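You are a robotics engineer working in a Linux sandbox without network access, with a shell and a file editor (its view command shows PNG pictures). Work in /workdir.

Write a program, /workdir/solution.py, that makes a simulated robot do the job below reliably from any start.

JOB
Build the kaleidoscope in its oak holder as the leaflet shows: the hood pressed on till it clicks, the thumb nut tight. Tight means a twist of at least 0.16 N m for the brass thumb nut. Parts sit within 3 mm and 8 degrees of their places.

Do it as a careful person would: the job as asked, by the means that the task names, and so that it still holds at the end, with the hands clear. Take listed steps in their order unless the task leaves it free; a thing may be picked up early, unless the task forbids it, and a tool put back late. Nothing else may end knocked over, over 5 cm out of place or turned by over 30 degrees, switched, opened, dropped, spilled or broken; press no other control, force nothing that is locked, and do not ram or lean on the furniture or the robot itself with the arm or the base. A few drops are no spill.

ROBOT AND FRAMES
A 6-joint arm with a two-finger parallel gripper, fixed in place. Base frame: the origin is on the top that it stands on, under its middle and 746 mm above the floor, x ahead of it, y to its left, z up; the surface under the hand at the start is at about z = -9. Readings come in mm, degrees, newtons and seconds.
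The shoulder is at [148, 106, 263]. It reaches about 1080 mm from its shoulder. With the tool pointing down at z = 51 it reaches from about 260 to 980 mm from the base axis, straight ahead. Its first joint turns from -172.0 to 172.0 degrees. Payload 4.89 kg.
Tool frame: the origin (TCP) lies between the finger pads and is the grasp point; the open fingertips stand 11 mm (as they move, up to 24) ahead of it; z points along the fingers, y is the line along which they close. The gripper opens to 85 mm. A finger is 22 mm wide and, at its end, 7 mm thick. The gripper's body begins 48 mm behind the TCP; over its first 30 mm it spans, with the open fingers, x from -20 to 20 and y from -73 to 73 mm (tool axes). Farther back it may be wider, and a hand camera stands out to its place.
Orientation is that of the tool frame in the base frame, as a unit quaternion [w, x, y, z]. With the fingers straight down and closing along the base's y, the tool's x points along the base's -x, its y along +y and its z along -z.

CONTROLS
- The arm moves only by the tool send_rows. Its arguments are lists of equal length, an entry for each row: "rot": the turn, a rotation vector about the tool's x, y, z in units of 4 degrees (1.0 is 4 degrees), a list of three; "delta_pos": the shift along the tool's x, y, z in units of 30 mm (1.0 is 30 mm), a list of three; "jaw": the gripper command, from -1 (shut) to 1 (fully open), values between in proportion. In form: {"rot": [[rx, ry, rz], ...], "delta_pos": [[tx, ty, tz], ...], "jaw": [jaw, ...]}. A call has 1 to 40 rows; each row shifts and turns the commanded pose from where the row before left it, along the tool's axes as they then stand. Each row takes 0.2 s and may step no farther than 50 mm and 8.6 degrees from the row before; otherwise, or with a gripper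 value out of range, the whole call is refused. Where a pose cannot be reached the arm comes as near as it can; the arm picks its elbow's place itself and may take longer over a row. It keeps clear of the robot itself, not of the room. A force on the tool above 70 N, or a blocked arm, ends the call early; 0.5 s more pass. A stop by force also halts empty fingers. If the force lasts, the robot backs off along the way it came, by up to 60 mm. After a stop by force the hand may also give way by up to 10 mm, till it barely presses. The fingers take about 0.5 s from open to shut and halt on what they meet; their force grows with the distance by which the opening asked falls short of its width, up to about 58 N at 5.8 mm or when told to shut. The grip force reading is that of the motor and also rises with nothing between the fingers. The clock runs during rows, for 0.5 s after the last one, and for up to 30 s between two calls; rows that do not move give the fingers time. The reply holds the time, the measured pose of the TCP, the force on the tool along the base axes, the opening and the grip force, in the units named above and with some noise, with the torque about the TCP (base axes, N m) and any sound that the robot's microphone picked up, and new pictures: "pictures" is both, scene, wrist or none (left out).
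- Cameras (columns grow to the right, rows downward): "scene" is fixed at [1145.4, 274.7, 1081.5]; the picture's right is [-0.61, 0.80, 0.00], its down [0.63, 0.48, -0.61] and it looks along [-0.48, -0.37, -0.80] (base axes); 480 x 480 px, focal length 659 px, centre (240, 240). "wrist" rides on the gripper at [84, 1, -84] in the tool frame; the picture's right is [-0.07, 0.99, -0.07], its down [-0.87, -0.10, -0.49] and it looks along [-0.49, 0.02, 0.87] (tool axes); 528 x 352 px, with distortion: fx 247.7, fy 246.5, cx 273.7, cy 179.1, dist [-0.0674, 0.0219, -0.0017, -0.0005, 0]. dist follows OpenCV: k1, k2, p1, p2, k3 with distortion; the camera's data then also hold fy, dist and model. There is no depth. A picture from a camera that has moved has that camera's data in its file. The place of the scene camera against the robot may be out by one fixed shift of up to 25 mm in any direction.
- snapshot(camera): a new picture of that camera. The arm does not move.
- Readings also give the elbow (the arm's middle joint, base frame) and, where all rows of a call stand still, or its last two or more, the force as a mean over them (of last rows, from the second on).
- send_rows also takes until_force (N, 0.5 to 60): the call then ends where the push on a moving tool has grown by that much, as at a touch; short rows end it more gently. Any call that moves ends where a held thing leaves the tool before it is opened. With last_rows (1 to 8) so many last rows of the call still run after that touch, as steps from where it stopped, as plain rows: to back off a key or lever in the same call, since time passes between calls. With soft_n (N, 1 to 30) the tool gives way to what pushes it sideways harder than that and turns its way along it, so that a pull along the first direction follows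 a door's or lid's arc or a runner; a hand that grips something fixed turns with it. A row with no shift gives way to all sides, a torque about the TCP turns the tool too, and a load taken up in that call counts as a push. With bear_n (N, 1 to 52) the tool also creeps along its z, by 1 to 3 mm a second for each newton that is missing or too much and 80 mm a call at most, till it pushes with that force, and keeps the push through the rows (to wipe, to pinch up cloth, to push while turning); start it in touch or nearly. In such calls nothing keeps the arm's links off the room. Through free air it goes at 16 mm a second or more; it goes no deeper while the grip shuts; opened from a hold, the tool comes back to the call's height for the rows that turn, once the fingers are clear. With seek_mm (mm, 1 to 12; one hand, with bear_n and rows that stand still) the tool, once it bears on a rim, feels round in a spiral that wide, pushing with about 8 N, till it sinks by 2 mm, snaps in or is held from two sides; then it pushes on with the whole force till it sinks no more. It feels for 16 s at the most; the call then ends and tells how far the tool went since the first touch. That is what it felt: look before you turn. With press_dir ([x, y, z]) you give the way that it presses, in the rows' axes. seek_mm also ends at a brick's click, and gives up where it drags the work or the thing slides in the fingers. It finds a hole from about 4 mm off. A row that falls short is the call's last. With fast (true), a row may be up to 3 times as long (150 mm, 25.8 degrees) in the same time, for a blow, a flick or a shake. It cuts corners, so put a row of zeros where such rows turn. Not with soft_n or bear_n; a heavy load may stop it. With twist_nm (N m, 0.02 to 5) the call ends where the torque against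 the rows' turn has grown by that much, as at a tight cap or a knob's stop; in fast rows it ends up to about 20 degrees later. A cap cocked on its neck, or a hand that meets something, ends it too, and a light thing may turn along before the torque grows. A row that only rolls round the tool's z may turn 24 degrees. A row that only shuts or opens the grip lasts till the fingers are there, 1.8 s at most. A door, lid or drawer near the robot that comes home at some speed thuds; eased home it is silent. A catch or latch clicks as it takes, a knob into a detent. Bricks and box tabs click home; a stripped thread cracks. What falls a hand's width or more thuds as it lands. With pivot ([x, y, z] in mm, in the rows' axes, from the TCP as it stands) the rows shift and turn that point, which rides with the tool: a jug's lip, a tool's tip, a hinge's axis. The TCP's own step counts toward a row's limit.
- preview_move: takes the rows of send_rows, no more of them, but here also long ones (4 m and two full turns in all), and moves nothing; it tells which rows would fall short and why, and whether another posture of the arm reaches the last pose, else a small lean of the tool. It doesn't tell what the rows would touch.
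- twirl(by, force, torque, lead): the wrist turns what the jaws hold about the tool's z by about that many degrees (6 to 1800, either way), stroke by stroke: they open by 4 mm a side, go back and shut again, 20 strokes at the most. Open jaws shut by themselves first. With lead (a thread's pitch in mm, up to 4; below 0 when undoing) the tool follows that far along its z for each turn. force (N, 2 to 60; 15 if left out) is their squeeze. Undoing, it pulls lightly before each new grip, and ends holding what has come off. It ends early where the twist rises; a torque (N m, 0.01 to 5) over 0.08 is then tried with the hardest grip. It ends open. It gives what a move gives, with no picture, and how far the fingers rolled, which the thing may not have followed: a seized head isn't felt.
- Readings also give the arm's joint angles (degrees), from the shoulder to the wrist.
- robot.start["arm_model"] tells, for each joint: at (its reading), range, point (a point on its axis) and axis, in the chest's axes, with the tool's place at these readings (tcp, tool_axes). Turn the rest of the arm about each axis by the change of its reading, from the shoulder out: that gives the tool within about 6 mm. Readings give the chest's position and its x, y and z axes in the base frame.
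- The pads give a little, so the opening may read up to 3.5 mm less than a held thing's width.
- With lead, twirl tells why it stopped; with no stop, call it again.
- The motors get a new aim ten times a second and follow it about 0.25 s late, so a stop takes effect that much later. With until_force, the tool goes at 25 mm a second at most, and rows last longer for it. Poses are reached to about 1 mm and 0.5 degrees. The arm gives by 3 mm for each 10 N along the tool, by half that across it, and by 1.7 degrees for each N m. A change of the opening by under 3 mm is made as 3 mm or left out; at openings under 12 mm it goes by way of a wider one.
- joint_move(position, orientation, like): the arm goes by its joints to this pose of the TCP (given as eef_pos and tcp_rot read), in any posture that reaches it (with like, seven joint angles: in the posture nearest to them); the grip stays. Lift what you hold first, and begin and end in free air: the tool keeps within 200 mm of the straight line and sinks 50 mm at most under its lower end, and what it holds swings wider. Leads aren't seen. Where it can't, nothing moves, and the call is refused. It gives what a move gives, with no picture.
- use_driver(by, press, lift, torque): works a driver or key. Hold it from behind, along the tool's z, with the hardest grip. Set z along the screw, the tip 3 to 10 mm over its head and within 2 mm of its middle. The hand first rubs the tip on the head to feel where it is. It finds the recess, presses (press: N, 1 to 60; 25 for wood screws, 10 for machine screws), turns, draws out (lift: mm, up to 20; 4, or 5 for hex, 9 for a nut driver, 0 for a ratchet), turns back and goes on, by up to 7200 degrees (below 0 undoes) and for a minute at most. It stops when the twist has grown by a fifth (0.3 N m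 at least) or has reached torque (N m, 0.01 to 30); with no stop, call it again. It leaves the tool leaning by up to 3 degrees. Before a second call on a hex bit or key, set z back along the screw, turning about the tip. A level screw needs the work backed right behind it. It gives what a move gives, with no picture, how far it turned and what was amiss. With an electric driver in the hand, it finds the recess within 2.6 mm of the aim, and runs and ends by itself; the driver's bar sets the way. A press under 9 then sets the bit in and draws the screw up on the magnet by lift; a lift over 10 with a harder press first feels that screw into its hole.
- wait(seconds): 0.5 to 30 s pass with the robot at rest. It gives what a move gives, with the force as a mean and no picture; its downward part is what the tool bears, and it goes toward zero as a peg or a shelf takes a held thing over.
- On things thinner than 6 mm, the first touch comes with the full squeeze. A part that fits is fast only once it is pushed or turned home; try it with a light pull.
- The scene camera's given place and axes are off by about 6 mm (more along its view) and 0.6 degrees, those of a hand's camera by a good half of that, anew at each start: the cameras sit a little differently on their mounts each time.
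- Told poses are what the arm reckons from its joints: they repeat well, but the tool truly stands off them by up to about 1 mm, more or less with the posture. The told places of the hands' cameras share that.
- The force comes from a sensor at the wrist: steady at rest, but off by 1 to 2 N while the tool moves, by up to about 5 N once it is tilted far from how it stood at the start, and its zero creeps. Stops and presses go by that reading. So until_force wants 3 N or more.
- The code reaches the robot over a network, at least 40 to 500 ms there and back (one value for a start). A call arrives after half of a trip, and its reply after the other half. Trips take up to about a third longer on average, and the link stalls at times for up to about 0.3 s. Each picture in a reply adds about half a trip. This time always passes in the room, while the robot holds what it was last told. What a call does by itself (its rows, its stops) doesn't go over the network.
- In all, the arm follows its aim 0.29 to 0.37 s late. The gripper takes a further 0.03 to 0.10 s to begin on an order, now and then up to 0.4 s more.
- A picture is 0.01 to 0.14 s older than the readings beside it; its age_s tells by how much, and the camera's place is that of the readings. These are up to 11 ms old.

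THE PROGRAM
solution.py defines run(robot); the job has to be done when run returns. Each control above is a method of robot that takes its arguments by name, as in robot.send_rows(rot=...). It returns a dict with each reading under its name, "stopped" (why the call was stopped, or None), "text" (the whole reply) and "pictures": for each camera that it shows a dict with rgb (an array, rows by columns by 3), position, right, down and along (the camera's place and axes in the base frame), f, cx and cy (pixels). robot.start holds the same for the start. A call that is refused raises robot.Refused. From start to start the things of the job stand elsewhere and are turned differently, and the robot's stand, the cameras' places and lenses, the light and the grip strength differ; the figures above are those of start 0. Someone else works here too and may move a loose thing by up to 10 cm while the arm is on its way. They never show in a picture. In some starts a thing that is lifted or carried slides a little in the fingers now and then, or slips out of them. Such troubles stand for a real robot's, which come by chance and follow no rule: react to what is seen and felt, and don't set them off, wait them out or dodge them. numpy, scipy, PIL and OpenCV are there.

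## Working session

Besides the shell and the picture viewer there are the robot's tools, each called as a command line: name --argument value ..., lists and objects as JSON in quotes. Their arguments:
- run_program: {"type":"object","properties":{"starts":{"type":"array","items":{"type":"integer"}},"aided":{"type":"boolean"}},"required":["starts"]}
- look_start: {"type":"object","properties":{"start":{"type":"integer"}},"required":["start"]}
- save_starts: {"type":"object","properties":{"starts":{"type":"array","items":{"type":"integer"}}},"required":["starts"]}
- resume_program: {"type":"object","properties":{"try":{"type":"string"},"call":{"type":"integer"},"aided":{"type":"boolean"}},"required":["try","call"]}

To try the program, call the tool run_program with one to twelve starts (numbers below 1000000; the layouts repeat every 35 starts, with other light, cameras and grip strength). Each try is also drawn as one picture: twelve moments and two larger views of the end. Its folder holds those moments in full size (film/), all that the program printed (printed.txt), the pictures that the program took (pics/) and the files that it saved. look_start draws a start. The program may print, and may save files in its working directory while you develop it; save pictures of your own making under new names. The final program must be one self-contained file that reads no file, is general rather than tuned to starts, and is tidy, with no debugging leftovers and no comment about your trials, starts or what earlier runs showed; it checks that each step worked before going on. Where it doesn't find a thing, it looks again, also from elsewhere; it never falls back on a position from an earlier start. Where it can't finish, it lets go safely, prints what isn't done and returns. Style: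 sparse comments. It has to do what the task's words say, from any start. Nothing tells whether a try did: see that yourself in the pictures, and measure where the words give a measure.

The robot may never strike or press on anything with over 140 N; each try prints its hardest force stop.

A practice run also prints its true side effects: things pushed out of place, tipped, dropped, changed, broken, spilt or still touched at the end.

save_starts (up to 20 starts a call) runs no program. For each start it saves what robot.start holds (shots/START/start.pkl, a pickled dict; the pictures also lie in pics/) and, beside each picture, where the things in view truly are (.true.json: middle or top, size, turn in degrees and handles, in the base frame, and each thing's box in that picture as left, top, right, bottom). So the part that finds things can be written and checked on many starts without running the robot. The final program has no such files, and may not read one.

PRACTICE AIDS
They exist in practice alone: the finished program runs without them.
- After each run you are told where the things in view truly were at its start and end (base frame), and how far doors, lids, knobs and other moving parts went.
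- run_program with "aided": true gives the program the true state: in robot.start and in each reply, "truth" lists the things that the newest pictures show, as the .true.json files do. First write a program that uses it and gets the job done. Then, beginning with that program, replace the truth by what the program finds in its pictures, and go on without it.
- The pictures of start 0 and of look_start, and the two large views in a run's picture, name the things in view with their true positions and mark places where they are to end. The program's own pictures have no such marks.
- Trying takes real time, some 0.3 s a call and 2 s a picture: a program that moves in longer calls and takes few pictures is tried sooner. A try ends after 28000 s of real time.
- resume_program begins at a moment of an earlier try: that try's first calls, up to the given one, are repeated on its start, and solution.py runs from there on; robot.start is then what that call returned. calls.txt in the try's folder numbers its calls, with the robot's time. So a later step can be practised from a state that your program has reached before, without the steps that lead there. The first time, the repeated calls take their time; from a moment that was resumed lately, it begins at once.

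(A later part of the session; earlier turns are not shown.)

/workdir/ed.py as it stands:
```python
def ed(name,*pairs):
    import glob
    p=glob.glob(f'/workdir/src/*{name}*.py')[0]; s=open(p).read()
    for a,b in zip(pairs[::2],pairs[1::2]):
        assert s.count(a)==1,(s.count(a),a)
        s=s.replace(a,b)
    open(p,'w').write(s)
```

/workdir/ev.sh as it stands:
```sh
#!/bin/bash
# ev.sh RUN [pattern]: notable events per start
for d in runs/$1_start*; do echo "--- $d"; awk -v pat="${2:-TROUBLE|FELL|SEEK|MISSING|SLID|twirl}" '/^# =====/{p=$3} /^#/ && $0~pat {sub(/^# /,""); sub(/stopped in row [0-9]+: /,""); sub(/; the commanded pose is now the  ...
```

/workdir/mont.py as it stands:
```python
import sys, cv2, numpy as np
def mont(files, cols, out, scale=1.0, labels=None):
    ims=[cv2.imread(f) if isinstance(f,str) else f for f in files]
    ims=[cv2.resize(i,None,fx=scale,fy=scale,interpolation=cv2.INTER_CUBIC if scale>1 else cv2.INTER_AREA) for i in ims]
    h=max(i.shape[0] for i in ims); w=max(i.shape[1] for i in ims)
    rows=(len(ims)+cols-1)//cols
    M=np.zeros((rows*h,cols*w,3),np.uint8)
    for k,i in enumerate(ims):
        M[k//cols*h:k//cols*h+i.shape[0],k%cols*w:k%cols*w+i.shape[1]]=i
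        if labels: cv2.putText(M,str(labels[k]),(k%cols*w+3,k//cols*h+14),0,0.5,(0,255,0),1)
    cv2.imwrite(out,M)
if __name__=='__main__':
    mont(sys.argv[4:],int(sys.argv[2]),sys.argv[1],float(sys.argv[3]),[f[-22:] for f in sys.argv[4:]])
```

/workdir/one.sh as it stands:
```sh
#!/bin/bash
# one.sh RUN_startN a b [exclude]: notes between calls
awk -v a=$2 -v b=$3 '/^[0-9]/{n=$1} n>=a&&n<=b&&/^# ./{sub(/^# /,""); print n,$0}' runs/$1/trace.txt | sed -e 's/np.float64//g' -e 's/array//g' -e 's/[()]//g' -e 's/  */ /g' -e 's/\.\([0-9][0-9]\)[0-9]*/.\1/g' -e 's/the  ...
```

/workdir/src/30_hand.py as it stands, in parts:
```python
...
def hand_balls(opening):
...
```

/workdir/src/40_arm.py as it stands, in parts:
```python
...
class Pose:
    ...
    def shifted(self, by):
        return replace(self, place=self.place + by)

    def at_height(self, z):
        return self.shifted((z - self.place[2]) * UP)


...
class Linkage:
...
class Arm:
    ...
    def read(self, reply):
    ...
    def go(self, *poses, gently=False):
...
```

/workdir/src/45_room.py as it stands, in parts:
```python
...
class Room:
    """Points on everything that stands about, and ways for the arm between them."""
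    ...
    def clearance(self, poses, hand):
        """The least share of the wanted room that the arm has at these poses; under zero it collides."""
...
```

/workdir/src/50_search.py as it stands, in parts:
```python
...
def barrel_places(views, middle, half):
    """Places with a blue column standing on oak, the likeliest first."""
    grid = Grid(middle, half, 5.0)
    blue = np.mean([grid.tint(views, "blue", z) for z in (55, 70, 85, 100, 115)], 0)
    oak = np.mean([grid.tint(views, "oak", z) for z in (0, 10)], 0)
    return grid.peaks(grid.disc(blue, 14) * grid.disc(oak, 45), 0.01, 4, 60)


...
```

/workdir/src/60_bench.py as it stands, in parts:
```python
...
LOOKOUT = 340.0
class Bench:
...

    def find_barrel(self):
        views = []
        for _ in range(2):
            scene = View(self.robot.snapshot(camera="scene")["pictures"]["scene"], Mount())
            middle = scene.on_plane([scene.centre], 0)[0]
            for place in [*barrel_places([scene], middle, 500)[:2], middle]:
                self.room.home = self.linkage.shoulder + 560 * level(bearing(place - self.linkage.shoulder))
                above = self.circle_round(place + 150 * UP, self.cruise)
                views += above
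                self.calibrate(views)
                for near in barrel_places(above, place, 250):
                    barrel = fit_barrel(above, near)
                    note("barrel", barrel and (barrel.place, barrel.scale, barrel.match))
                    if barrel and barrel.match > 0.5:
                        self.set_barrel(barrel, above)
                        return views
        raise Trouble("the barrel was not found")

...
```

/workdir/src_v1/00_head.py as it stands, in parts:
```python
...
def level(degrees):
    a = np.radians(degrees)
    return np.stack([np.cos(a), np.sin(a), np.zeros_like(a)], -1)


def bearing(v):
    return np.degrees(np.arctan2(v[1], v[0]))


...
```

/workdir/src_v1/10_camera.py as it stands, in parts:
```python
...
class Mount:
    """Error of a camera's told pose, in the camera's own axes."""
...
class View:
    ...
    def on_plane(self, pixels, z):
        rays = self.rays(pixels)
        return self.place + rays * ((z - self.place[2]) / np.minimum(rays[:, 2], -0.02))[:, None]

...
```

```bash
cd /workdir && cat dev.py replay.py devlog.py mkstate.py; ls shots | wc -l
```

```text
import glob,pickle,time,sys
for _f in sorted(glob.glob('/workdir/src/*.py')): exec(compile(open(_f).read(),_f,'exec'))
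from mont import mont
np.set_printoptions(precision=2,suppress=True,linewidth=170)
S4=[0,2,3,5,10,11,19,20,22,27,28,33]
def load4(s): return pickle.load(open(f'/workdir/runs/004_start{s}/log.pkl','rb'))
def quat(q): return Rotation.from_quat([*q[1:],q[0]]).as_matrix()
def crop(v,P,r=30,k=5,pts=None):
    c=np.round(v.project(np.array(P,float))).astype(int)
    im=cv2.getRectSubPix(v.rgb,(2*r+1,2*r+1),(float(np.clip(c[0],0,v.size[0]-1)),float(np.clip(c[1],0,v.size[1]-1))))[:,:,::-1]
    im=cv2.resize(im,None,fx=k,fy=k,interpolation=cv2.INTER_CUBIC)
    for col,pp in (pts or []):
        for p in pp:
            q=(p-c+r+0.5)*k-0.5
            if abs(q).max()<5000: cv2.circle(im,(int(round(q[0])),int(round(q[1]))),1,col,-1)
    return im
def overlay(v,body,P=None,r=40,k=4,others=()):
    l,px,n,c=visible_edges(body,v,others)
    return crop(v,body.place if P is None else P,r,k,[((0,255,0),px)])
def shapefit(make,q,body,views,free,reaches=(4,3,2,2)):
    """dev: fit shape params q together with pose"""
    q=np.array(q,float); F=np.diag(free)[np.array(free)>0]; x=np.zeros(len(F))
    for reach in reaches:
        A=[];R=[];W=[]
        b=replace(body,blocks=make(q)).changed(x@F)
        var=[replace(b,blocks=make(q+1e-5*e)) for e in np.eye(len(q))]+[b.changed(1e-5*f) for f in F]
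        for v in views:
            l,px,n,c=visible_edges(b,v)
            if not len(l): continue
            o,s=find_edges(v,px,n,c,reach)
            al=lambda bb: np.vstack([k.edges(b.local(v.place)) for k in bb.blocks])[:,:3]
            a0=al(b); idx=cKDTree(a0).query(l)[1]
            A.append(np.column_stack([np.sum((v.project(bb.world(al(bb)[idx]))-px)*n,1)/1e-5 for bb in var])); R.append(-o); W.append(np.clip((s-3)/9,0,1))
        A=np.vstack(A);R=np.concatenate(R);W=np.concatenate(W); d=np.zeros(A.shape[1])
        for w in np.geomspace(reach,.2*reach,8):
            ww=W/(1+((R+A@d)/w)**2); d=-np.linalg.solve(A.T*ww@A+.05*np.eye(len(d)),A.T@(ww*R))
        q=q+d[:len(q)]; x=x+d[len(q):]
    return q,replace(body,blocks=make(q)).changed(x@F),np.mean(W*np.exp(-((R+A@d)/1.2)**2))
def views4(s):
    st,log,T=load4(s)
    m=Mount(); V=[View(r['pictures']['wrist'],m) for r in log]
    if 'mask_hand' in globals():
        for v,r in zip(V,log): mask_hand(v,np.array(r['eef_pos']),quat(r['tcp_rot']),r['opening'],6)
    P=calibrate(V,m)
    if 'mask_hand' in globals():
        for v,r in zip(V,log): mask_hand(v,np.array(r['eef_pos']),quat(r['tcp_rot']),r['opening'],1)
    sc=T['blue glass wheel']['size'][0]/100; h=T['kaleidoscope barrel']['size'][2]/205
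    return V,T,np.array([sc,sc,h]),P
def runviews(run,ncal=9):
    L=pickle.load(open(f'/workdir/runs/{run}/log.pkl','rb')); m=Mount(); V={}
    for i,(n,kw,r) in enumerate(L):
        if 'eef_pos' in r: last=r
        if i and 'wrist' in (r.get('pictures') or {}):
            v=View(r['pictures']['wrist'],m); v.hand=(np.array(last['eef_pos']),quat(last['tcp_rot']),last['opening']); mask_hand(v,*v.hand,7); V[i]=v
    calibrate(list(V.values())[:ncal],m)
    for v in V.values(): mask_hand(v,*v.hand,.5)
    return L,V
NAMES={'mirror prism':'mirror prism','hood':'brass end hood','sleeve':'long brass sleeve','blue wheel':'blue glass wheel','spacer':'black spacer','red wheel':'red glass wheel','thumb nut':'brass thumb nut'}
def note(*a): pass
def shots(run,*ns):
    L=pickle.load(open(f'/workdir/runs/{run}/log.pkl','rb'))
    return [list(L[n][2]['pictures'].values())[0]['rgb'][:,:,::-1].copy() for n in ns]
def drops():
    out=[]
    for s in (6,7,8,11):
        for name,t,vs,scale,table in pickle.load(open(f'/workdir/runs/010_start{s}/drops.pkl','rb')):
            V=[]
            for d in vs:
                v=View.__new__(View); v.__dict__.update(d); v.mount=Mount(d['mount']); V.append(v)
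            out.append((s,[p for p in ORDER if p.name==name][0],t,V,scale,table))
    return out
import pickle,numpy as np,sys,types
np.set_printoptions(precision=2,suppress=True,linewidth=170)
class Stop(BaseException): pass
def replay(run,n,verbose=False,upgrade=False):
    L=pickle.load(open(f'/workdir/runs/{run}/log.pkl','rb'))
    m=types.ModuleType('sol'); sys.modules['sol']=m; G=m.__dict__
    exec(compile(open(f'/workdir/runs/{run}/solution.py').read(),f'/workdir/runs/{run}/solution.py','exec'),G)
    G['note']=print if verbose else lambda *a:0
    class R:
        start=L[0][2]; k=0
        class Refused(Exception): pass
        def __getattr__(s,name):
            def call(**kw):
                R.k+=1
                if R.k>n or R.k>=len(L): raise Stop
                assert L[R.k][0]==name,(R.k,name)
                return L[R.k][2]
            return call
    keep=[]; init=G['Builder'].__init__
    def I(s,r): keep.append(s); init(s,r)
    G['Builder'].__init__=I; G['print']=lambda *a,**k:0
    try: G['_run'](R())
    except Stop: pass
    B=keep[0]; G['note']=print; del G['print']
    if upgrade:
        import glob
        for f in sorted(glob.glob('/workdir/src/*.py')):
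            if any(u in f for u in upgrade): exec(compile(open(f).read(),f,'exec'),G)
        B.__class__=G['Builder']; B.room.__class__=G['Room']
    return B,G
def plot(B,out='/workdir/tmp/a.png',extra=(),half=420):
    import cv2
    im=np.full((2*half,2*half,3),255,np.uint8); c=B.barrel.place
    f=lambda p:(int(half-(p[1]-c[1])),int(half-(p[0]-c[0])))
    P=np.vstack(list(B.room.things.values())); P=P[np.argsort(P[:,2])]
    col=cv2.applyColorMap(np.uint8(np.clip(P[:,2]-B.room.table,0,255))[:,None],cv2.COLORMAP_JET)[:,0]
    for p,k in zip(P,col): cv2.circle(im,f(p),2,k.tolist(),-1)
    for p in extra: cv2.drawMarker(im,f(p),(0,0,0),0,10)
    cv2.imwrite(out,im)
def why(B,G,poses,hand):
    places,axes=map(np.array,zip(*[(p.place,p.axes) for p in poses])); ease,links=B.linkage.balls(places,axes)
    hands=np.tile(hand,(len(places),1)); hands[:,:3]=(places[:,None]+hand[:,:3]@axes.transpose(0,2,1)).reshape(-1,3)
    balls=np.vstack([links,hands]); out=[]
    for k,P in B.room.things.items():
        if len(P):
            d,i=G['cKDTree'](P).query(balls[:,:3]); j=np.argmin(d-balls[:,3]); out.append((round((d-balls[:,3])[j]),getattr(k,'name',k),balls[j,3],P[i[j]].round()))
    return round(float(ease),1),min(out,key=lambda o:o[0])

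class Logged:
    def __init__(s, robot):
        s._r=robot; s.start=robot.start; s.Refused=robot.Refused; s.log=[('start',{},robot.start)]; s.f=open('trace.txt','w'); s.n=0
    def __getattr__(s, name):
        def call(**kw):
            r=getattr(s._r,name)(**kw); s.log.append((name,kw,r)); s.n+=1
            o={k:v for k,v in kw.items() if k not in('rot','delta_pos','jaw')}
            x={k:v for k,v in r.items() if k not in ('stopped','text','pictures','truth','time_s','eef_pos','tcp_rot','ft_force','wrist_torque','opening','grasp_force','joint angles','elbow','chest position','chest axes') and not k.startswith(('joints allow','stop','mean f'))}
            print(s.n,name[:6],len(kw.get('jaw',[])),o or '',r.get('time_s'),r.get('eef_pos'),'F',r.get('ft_force'),'T',r.get('wrist_torque'),'o',r.get('opening'),r.get('grasp_force'),(r.get('stopped') or '')[:70],x or '',file=s.f,flush=True)
            return r
        return call
    def note(s,*a):
        print('#',*a,file=s.f,flush=True)
_run=run
def run(robot):
    import pickle,builtins
    np.set_printoptions(precision=2,suppress=True,linewidth=170)
    L=Logged(robot); globals()['note']=L.note
    if robot.start.get('time_s',1)>0 or 'arm_model' not in robot.start:
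        L.start={**robot.wait(seconds=0.5),'pictures':robot.snapshot(camera='wrist')['pictures'],'arm_model':{'at': [-56.64, -7.12, 0.0, 116.97, 109.83, 90.0, -56.65], 'range': [[-170.0, 170.0], [-95.0, 112.0], [0.0, 0.0], [2.0, 164.0], [-66.0, 273.0], [-170.0, 170.0], [-175.0, 175.0]], 'point': [[60.0, 0.0, 0.0], [175.3, 75.9, 0.0], [175.3, 75.9, 0.0], [36.9, 47.8, 421.8], [239.6, -260.1, 288.6], [345.7, -190.3, 288.6], [400.7, -273.8, 188.6]], 'axis': [[0.0, 0.0, 1.0], [0.8353, 0.5498, 0.0], [0.0, 0.0, 0.0], [0.8353, 0.5498, 0.0], [-0.8353, -0.5498, 0.0], [-0.5498, 0.8353, 0.0004], [-0.0001, 0.0003, -1.0]], 'slides': [False, False, False, False, False, False, False], 'tcp': [400.6, -273.7, 46.5], 'tool_axes': [[-1.0, -0.0001, 0.0001], [-0.0001, 1.0, 0.0003], [-0.0001, 0.0003, -1.0]]}}; L.log[0]=('start',{},L.start)
    try: _run(L)
    finally: pickle.dump(L.log,open('log.pkl','wb'))
"""mkstate.py RUN n [expN.py]: builds a dev solution that goes on from the program's state at call n"""
import sys,pickle,base64,zlib,os,subprocess
run,n=sys.argv[1],int(sys.argv[2]); f=f'/workdir/tmp/state_{run}_{n}.pkl'
if not os.path.exists(f):
    from replay import *
    B,G=replay(run,n); bd=lambda b:(b.scale,b.place,b.axes,b.match)
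    S=dict(barrel=bd(B.barrel),holder=bd(B.holder),built=[p.name for p in B.built],loose={p.name:bd(b) for p,b in B.loose.items()},
      last={p.name:v for p,v in B.last_seen.items()},things={getattr(k,'name',k):v.astype('f4') for k,v in B.room.things.items()},
      table=B.room.table,home=B.room.home,mount=B.arm.mount.error,cruise=B.cruise,on_table=B.on_table)
    pickle.dump(S,open(f,'wb'))
open('/workdir/exp_state.py','w').write(f'''
def restore(robot):
    import pickle,base64,zlib
    S=pickle.loads(zlib.decompress(base64.b64decode({base64.b64encode(zlib.compress(open(f,'rb').read()))!r})))
    N={{p.name:p for p in ORDER}}; B=Builder(robot)
    B.barrel,B.holder=Body(BARREL,*S['barrel']),Body(HOLDER,*S['holder']); B.built=[N[k] for k in S['built']]
    B.loose={{N[k]:Body(N[k].blocks,*v) for k,v in S['loose'].items()}}; B.last_seen={{N[k]:v for k,v in S['last'].items()}}
    for k,v in S['things'].items(): B.room.put(N.get(k,k),v)
    B.room.table,B.room.home,B.cruise,B.on_table=S['table'],S['home'],S['cruise'],S['on_table']; B.arm.mount.set(S['mount'])
    B.arm.jaws=min(B.arm.opening,85)
    return B
def run(robot):
    B=restore(robot); part=ORDER[len(B.built)]; B.let_go(part)
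    try: B.add(part); print('added',part.name)
    except Trouble as t: print('FAILED',t)
''')
subprocess.run(['./build.sh','exp_state.py',*sys.argv[3:]])

s=open('solution.py').read().replace("for _ in range(20):\n            note(\"=====","for _ in range(10):\n            note(\"====="); open('solution.py','w').write(s)
40
```

```bash
cd /workdir && cat > t13.py <<'P'
exec(open('dev.py').read())
import os
for s in sorted(map(int,os.listdir('shots'))):
    st=pickle.load(open(f'shots/{s}/start.pkl','rb'))
    lk=Linkage(st); room=Room(lk)
    class R: start=st
    arm=Arm(R)
    sc=View(st['pictures']['scene'],Mount()); mid=sc.on_plane([sc.centre],0)[0]
    pl=barrel_places([sc],mid,500)
    print(s,np.round(st['eef_pos']),st['joint angles'][:2],round(room.clearance([arm.pose],hand_balls(85)),2),pl[0][:2].round() if len(pl) else None,(arm.place-pl[0])[:2].round() if len(pl) else None,np.round(sc.place))
P
python3 t13.py
```

```text
0 [ 556. -240.  409.] [-39.9, 6.0] 1.0 [ 521. -288.] [36. 48.] [1145.  275. 1082.]
1 [ 242. -494.  343.] [-84.5, 4.2] 1.0 [ 662. -323.] [-419. -171.] [1176. -141.  901.]
2 [ 517. -371.  390.] [-52.3, 11.4] 1.0 [ 596. -243.] [ -79. -128.] [1110.  352. 1107.]
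3 [ 354. -466.  385.] [-71.9, 6.3] 1.0 [ 662. -160.] [-308. -306.] [1238.  235.  737.]
4 [ 254. -422.  314.] [-82.0, -3.3] 1.0 [ 549. -237.] [-294. -185.] [ 54. -56. 904.]
5 [ 458. -216.  330.] [-45.6, -5.8] 1.0 [ 561. -278.] [-103.   62.] [991. -89. 802.]
6 [620. -24. 364.] [-16.3, 8.0] 1.0 [745. 171.] [-126. -195.] [976. 621. 876.]
7 [ 307. -375.  409.] [-74.1, -8.3] 1.0 [ 666. -207.] [-359. -168.] [1083.  444.  663.]
8 [ 427. -266.  370.] [-53.1, -7.1] 1.0 [ 655. -279.] [-228.   13.] [1174.  -58.  872.]
9 [ 485. -175.  312.] [-39.3, -3.9] 1.0 [ 695. -345.] [-210.  170.] [1119.    6.  840.]
10 [ 286. -499.  365.] [-79.8, 6.4] 1.0 [ 573. -238.] [-287. -262.] [130. 364. 691.]
11 [ 400. -274.  310.] [-56.6, -7.1] 1.0 [ 585. -260.] [-185.  -14.] [1087.  159.  735.]
12 [ 514. -220.  337.] [-41.3, 1.3] 1.0 [ 516. -244.] [-2. 24.] [-128.  -27.  660.]
13 [ 396. -301.  342.] [-59.1, -6.5] 1.0 [ 732. -351.] [-335.   50.] [1228.  191.  650.]
14 [ 522. -203.  314.] [-39.1, 2.4] 1.0 [ 564. -234.] [-42.  31.] [1171.  282.  702.]
15 [ -26. -573.  342.] [-111.9, 11.3] -1.5 [ 330. -641.] [-356.   68.] [ 877. -484.  777.]
16 [ 439. -471.  352.] [-64.0, 14.4] 1.0 [ 583. -327.] [-144. -144.] [1179.  -10.  753.]
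17 [ 539. -188.  305.] [-36.5, 4.1] 1.0 [ 714. -300.] [-175.  112.] [1145.  104.  748.]
18 [ 510. -118.  356.] [-31.5, -5.0] 1.0 [ 640. -225.] [-130.  107.] [1042.   95.  845.]
19 [ 376. -375.  396.] [-65.8, -2.3] 1.0 [ 750. -237.] [-374. -138.] [1211.  231.  706.]
20 [  48. -443.  323.] [-109.2, -6.8] -0.74 [ 291. -665.] [-243.  221.] [1091. -606.  661.]
21 [-142. -763.  279.] [-114.6, 42.9] -0.2 [ 242. -684.] [-384.  -79.] [ 902. -722.  799.]
22 [  63. -533.  396.] [-104.2, 3.7] 0.32 [ 283. -669.] [-220.  136.] [1006. -697.  619.]
23 [ 485. -342.  370.] [-53.0, 5.9] 1.0 [ 810. -161.] [-325. -180.] [1113.  433.  798.]
24 [631. -17. 314.] [-15.3, 11.3] 1.0 [ 543. -280.] [ 88. 263.] [1121.  -43.  933.]
25 [584. 108. 367.] [-2.8, 4.6] 1.0 [ 577. -284.] [  7. 392.] [986. 214. 757.]
26 [ 257. -364.  399.] [-80.5, -13.4] 1.0 [ 669. -359.] [-413.   -5.] [1154.   81.  804.]
27 [ 574. -167.  400.] [-32.4, 4.6] 1.0 [ 299. -224.] [275.  57.] [-84. 118. 805.]
28 [ 544. -153.  403.] [-32.8, 0.0] 1.0 [ 272. -489.] [273. 336.] [  -97. -1095.   684.]
29 [612. -41. 399.] [-18.3, 6.4] 1.0 [ 660. -335.] [-48. 293.] [1248.   42.  693.]
30 [577.  13. 326.] [-13.6, 3.5] 1.0 [ 744. -314.] [-167.  327.] [1270.   60.  798.]
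31 [ 201. -596.  348.] [-89.4, 15.7] 1.0 [ 536. -301.] [-336. -296.] [ 720.  -10. 1055.]
32 [ 317. -304.  366.] [-69.4, -15.3] 1.0 [ 546. -292.] [-229.  -11.] [ 984. -118.  854.]
33 [232. 510. 387.] [56.9, 4.7] 1.0 [188. 545.] [ 44. -35.] [1224.  662.  810.]
34 [546. 254. 359.] [13.5, 6.5] 1.0 [707. 289.] [-161.  -35.] [  1. 311. 720.]
35 [ 487. -153.  306.] [-36.9, -4.6] 1.0 [ 526. -290.] [-39. 137.] [1023.   40.  822.]
36 [ 524. -270.  325.] [-44.7, 6.1] 1.0 [ 635. -312.] [-111.   42.] [1210.  203.  739.]
37 [512. -52. 365.] [-23.7, -6.6] 1.0 [ 557. -229.] [-45. 177.] [-28. -72. 663.]
38 [ 520. -245.  339.] [-42.9, 3.6] 1.0 [ 676. -181.] [-156.  -64.] [1065.  469.  584.]
39 [ 556. -154.  350.] [-32.2, 2.9] 1.0 [ 589. -225.] [-33.  71.] [1001.  272.  780.]
```

View /workdir/runs/028_start106/film.png

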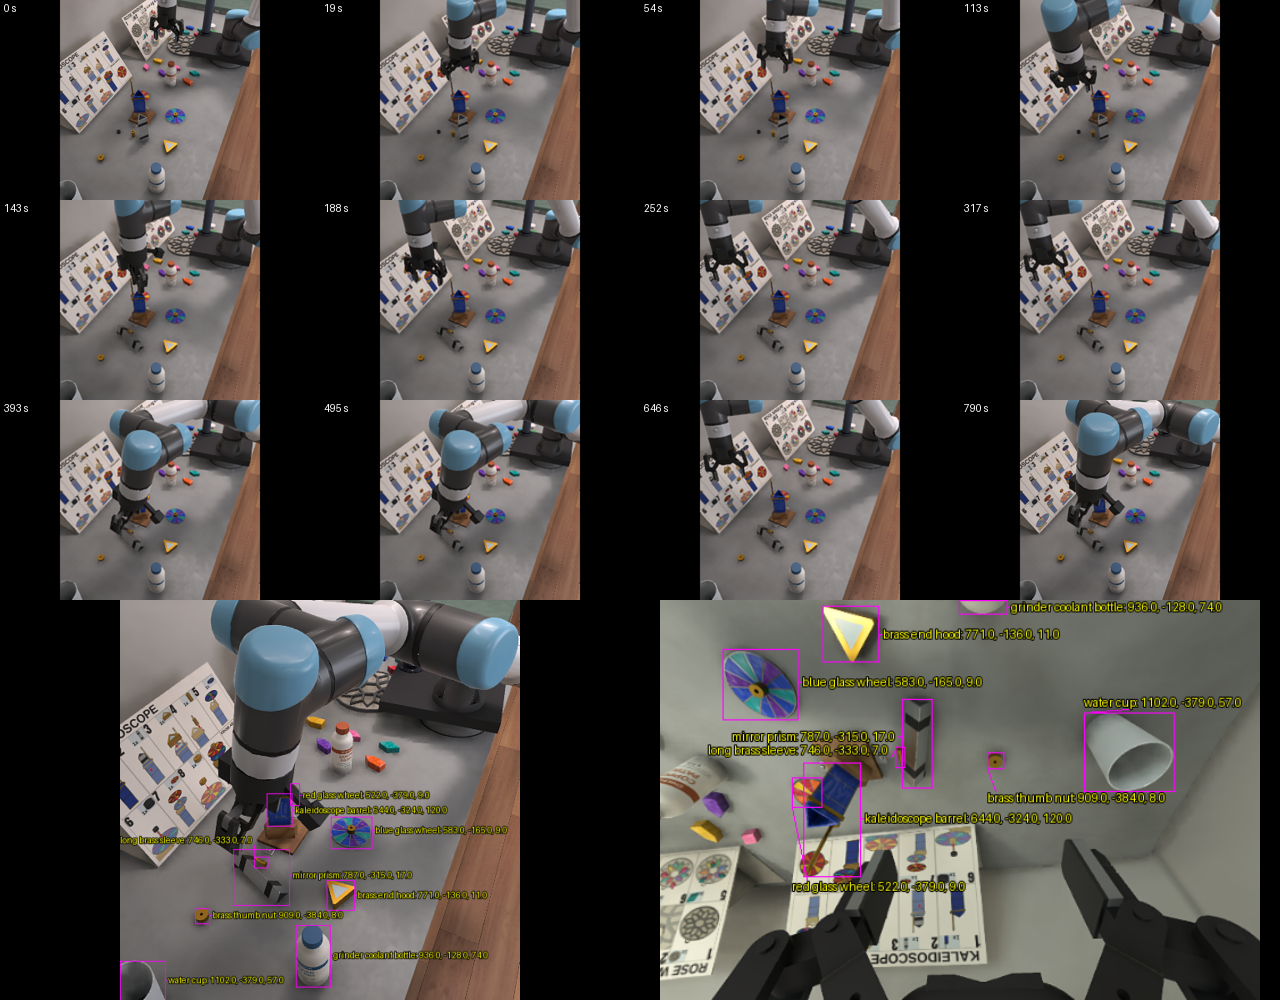

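```bash
cd /workdir && python3 - <<'P'
from ed import ed
ed('bench','''    def find_barrel(self):
''','''    def go_home(self, toward):
        """Goes up and inward, away from what stands at the table's edge."""
        arm = self.arm
        self.room.home = self.linkage.shoulder + 560 * level(bearing(toward - self.linkage.shoulder))
        with suppress(Trouble):
            arm.go(*(arm.pose.shifted(share * (self.room.home - arm.place)).at_height(LOOKOUT) for share in (0.1, 1)))

    def find_barrel(self):
''','''                self.room.home = self.linkage.shoulder + 560 * level(bearing(place - self.linkage.shoulder))
''','''                self.go_home(place)
''')
P
cat exp5.py exp6.py | head -120; ./ev.sh 028 'weight lifted' | awk '{print $2,$NF}' | sort | awk '{a[$1]=a[$1]" "sprintf("%.2f",$2)} END{for(k in a)print k,a[k]}'; ./one.sh 028_start106 60 130 | head -50
```

```text
def run(robot):
    self=Builder(robot); self.survey(); arm=self.arm
    self.on_table=np.array([[690,-340,0],[740,-330,0.]])
    self.pick(RED_WHEEL,self.find(RED_WHEEL)); self.let_go(RED_WHEEL)
    for mode,under in (('touch',4.3),('touch',8),('bear',4.3),('bear',8),('bear',30)):
        body=self.find(PRISM); self.forget(PRISM); hold=self.choose_hold(PRISM,body); body=self.examine(PRISM,body,hold); hold=self.choose_hold(PRISM,body)
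        note('TEST',mode,under,hold.width,self.room.table); self.skim(hold)
        if mode=='bear': arm.bear(6)
        arm.grip(hold.width-under); arm.look()
        for k in (2,3,10): arm.rise(k)
        arm.look(); arm.sink(20,3); arm.grip(56); arm.rise(40)

def run(robot):
    self=Builder(robot); self.survey()
    for part in (SLEEVE,SPACER,NUT,RED_WHEEL,HOOD,BLUE_WHEEL):
        if part in self.loose and self.loose[part].axes[2,2]>.99 and self.loose[part].match>.8 and part not in (NUT,HOOD): continue
        self.failed=[]
        for k in range(6):
            note('=====',part.name)
            try:
                ok=self.pick(part,self.find(part))
            except Trouble as t:
                note('TROUBLE',t); ok=isinstance(t,Missing)
            self.let_go(part)
            if ok: break
        print(part.name,k,ok)
spacer  -0.09 0.22 0.37 0.42 0.43 0.43 0.44 0.53 0.53 0.55 0.57 0.59 0.60 0.66 0.88 0.90 1.02
runs/028_start131  0.00
runs/028_start105  0.00
mirror  0.63 0.87 1.20 1.26 1.31 1.33 1.38 1.52 1.78 1.81 1.93 2.00 2.69
runs/028_start124  0.00
runs/028_start106  0.00
red  0.13 0.74 0.92 1.08 1.39 1.94 2.07 2.87
runs/028_start125  0.00
runs/028_start107  0.00
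runs/028_start126  0.00
runs/028_start108  0.00
thumb  0.24 0.60 0.69 0.70 0.71 0.80 0.94 0.95 0.99 1.03 1.28 1.53 1.66 1.76
runs/028_start118  0.00
runs/028_start128  0.00
hood  0.36 0.39 0.59 0.76 0.81 0.81 0.95 0.96 1.05 1.16 1.22 1.53
sleeve  0.30 0.53 0.57 0.60 0.62 0.69 0.79 0.82 0.84 0.89 0.99 1.10 1.20 1.34
blue  0.43 1.14 1.19 1.22 1.61 1.92 2.27 2.30
66 close 2 [-0.45 -0.79 0.04] [0. 0. 1.] 0.22 0.95
66 pose 1.24 [ 754., -262., 161.], -43, 0, None, 0.0
72 last [ 0.13 -0.33 0. ] 0.93 [-0.04 0.08 0.33]
74 in hand [-0.06 -0.54 -0.03] -0.08 0.92
76 weight lifted 1.38
77 TROUBLE stopped in row 6: the held thing left the tool [ 752.6 -260.2 322.6]
79 ===== mirror prism
92 spot mirror prism [ 782.61, -312.99, 19.61], 0.81, [-0.43, -0.9 , 0. ]
104 spot mirror prism [ 782.55, -312.78, 20.78], 0.8, [-0.43, -0.9 , 0. ]
104 pose -inf None
114 pose -inf None
114 TROUBLE there is no room for the hand [ 895.2 -228.9 303.4]
115 ===== mirror prism
128 spot mirror prism [ 782.46, -312.96, 20.67], 0.8, [-0.43, -0.9 , 0. ]
128 pose -inf None
```

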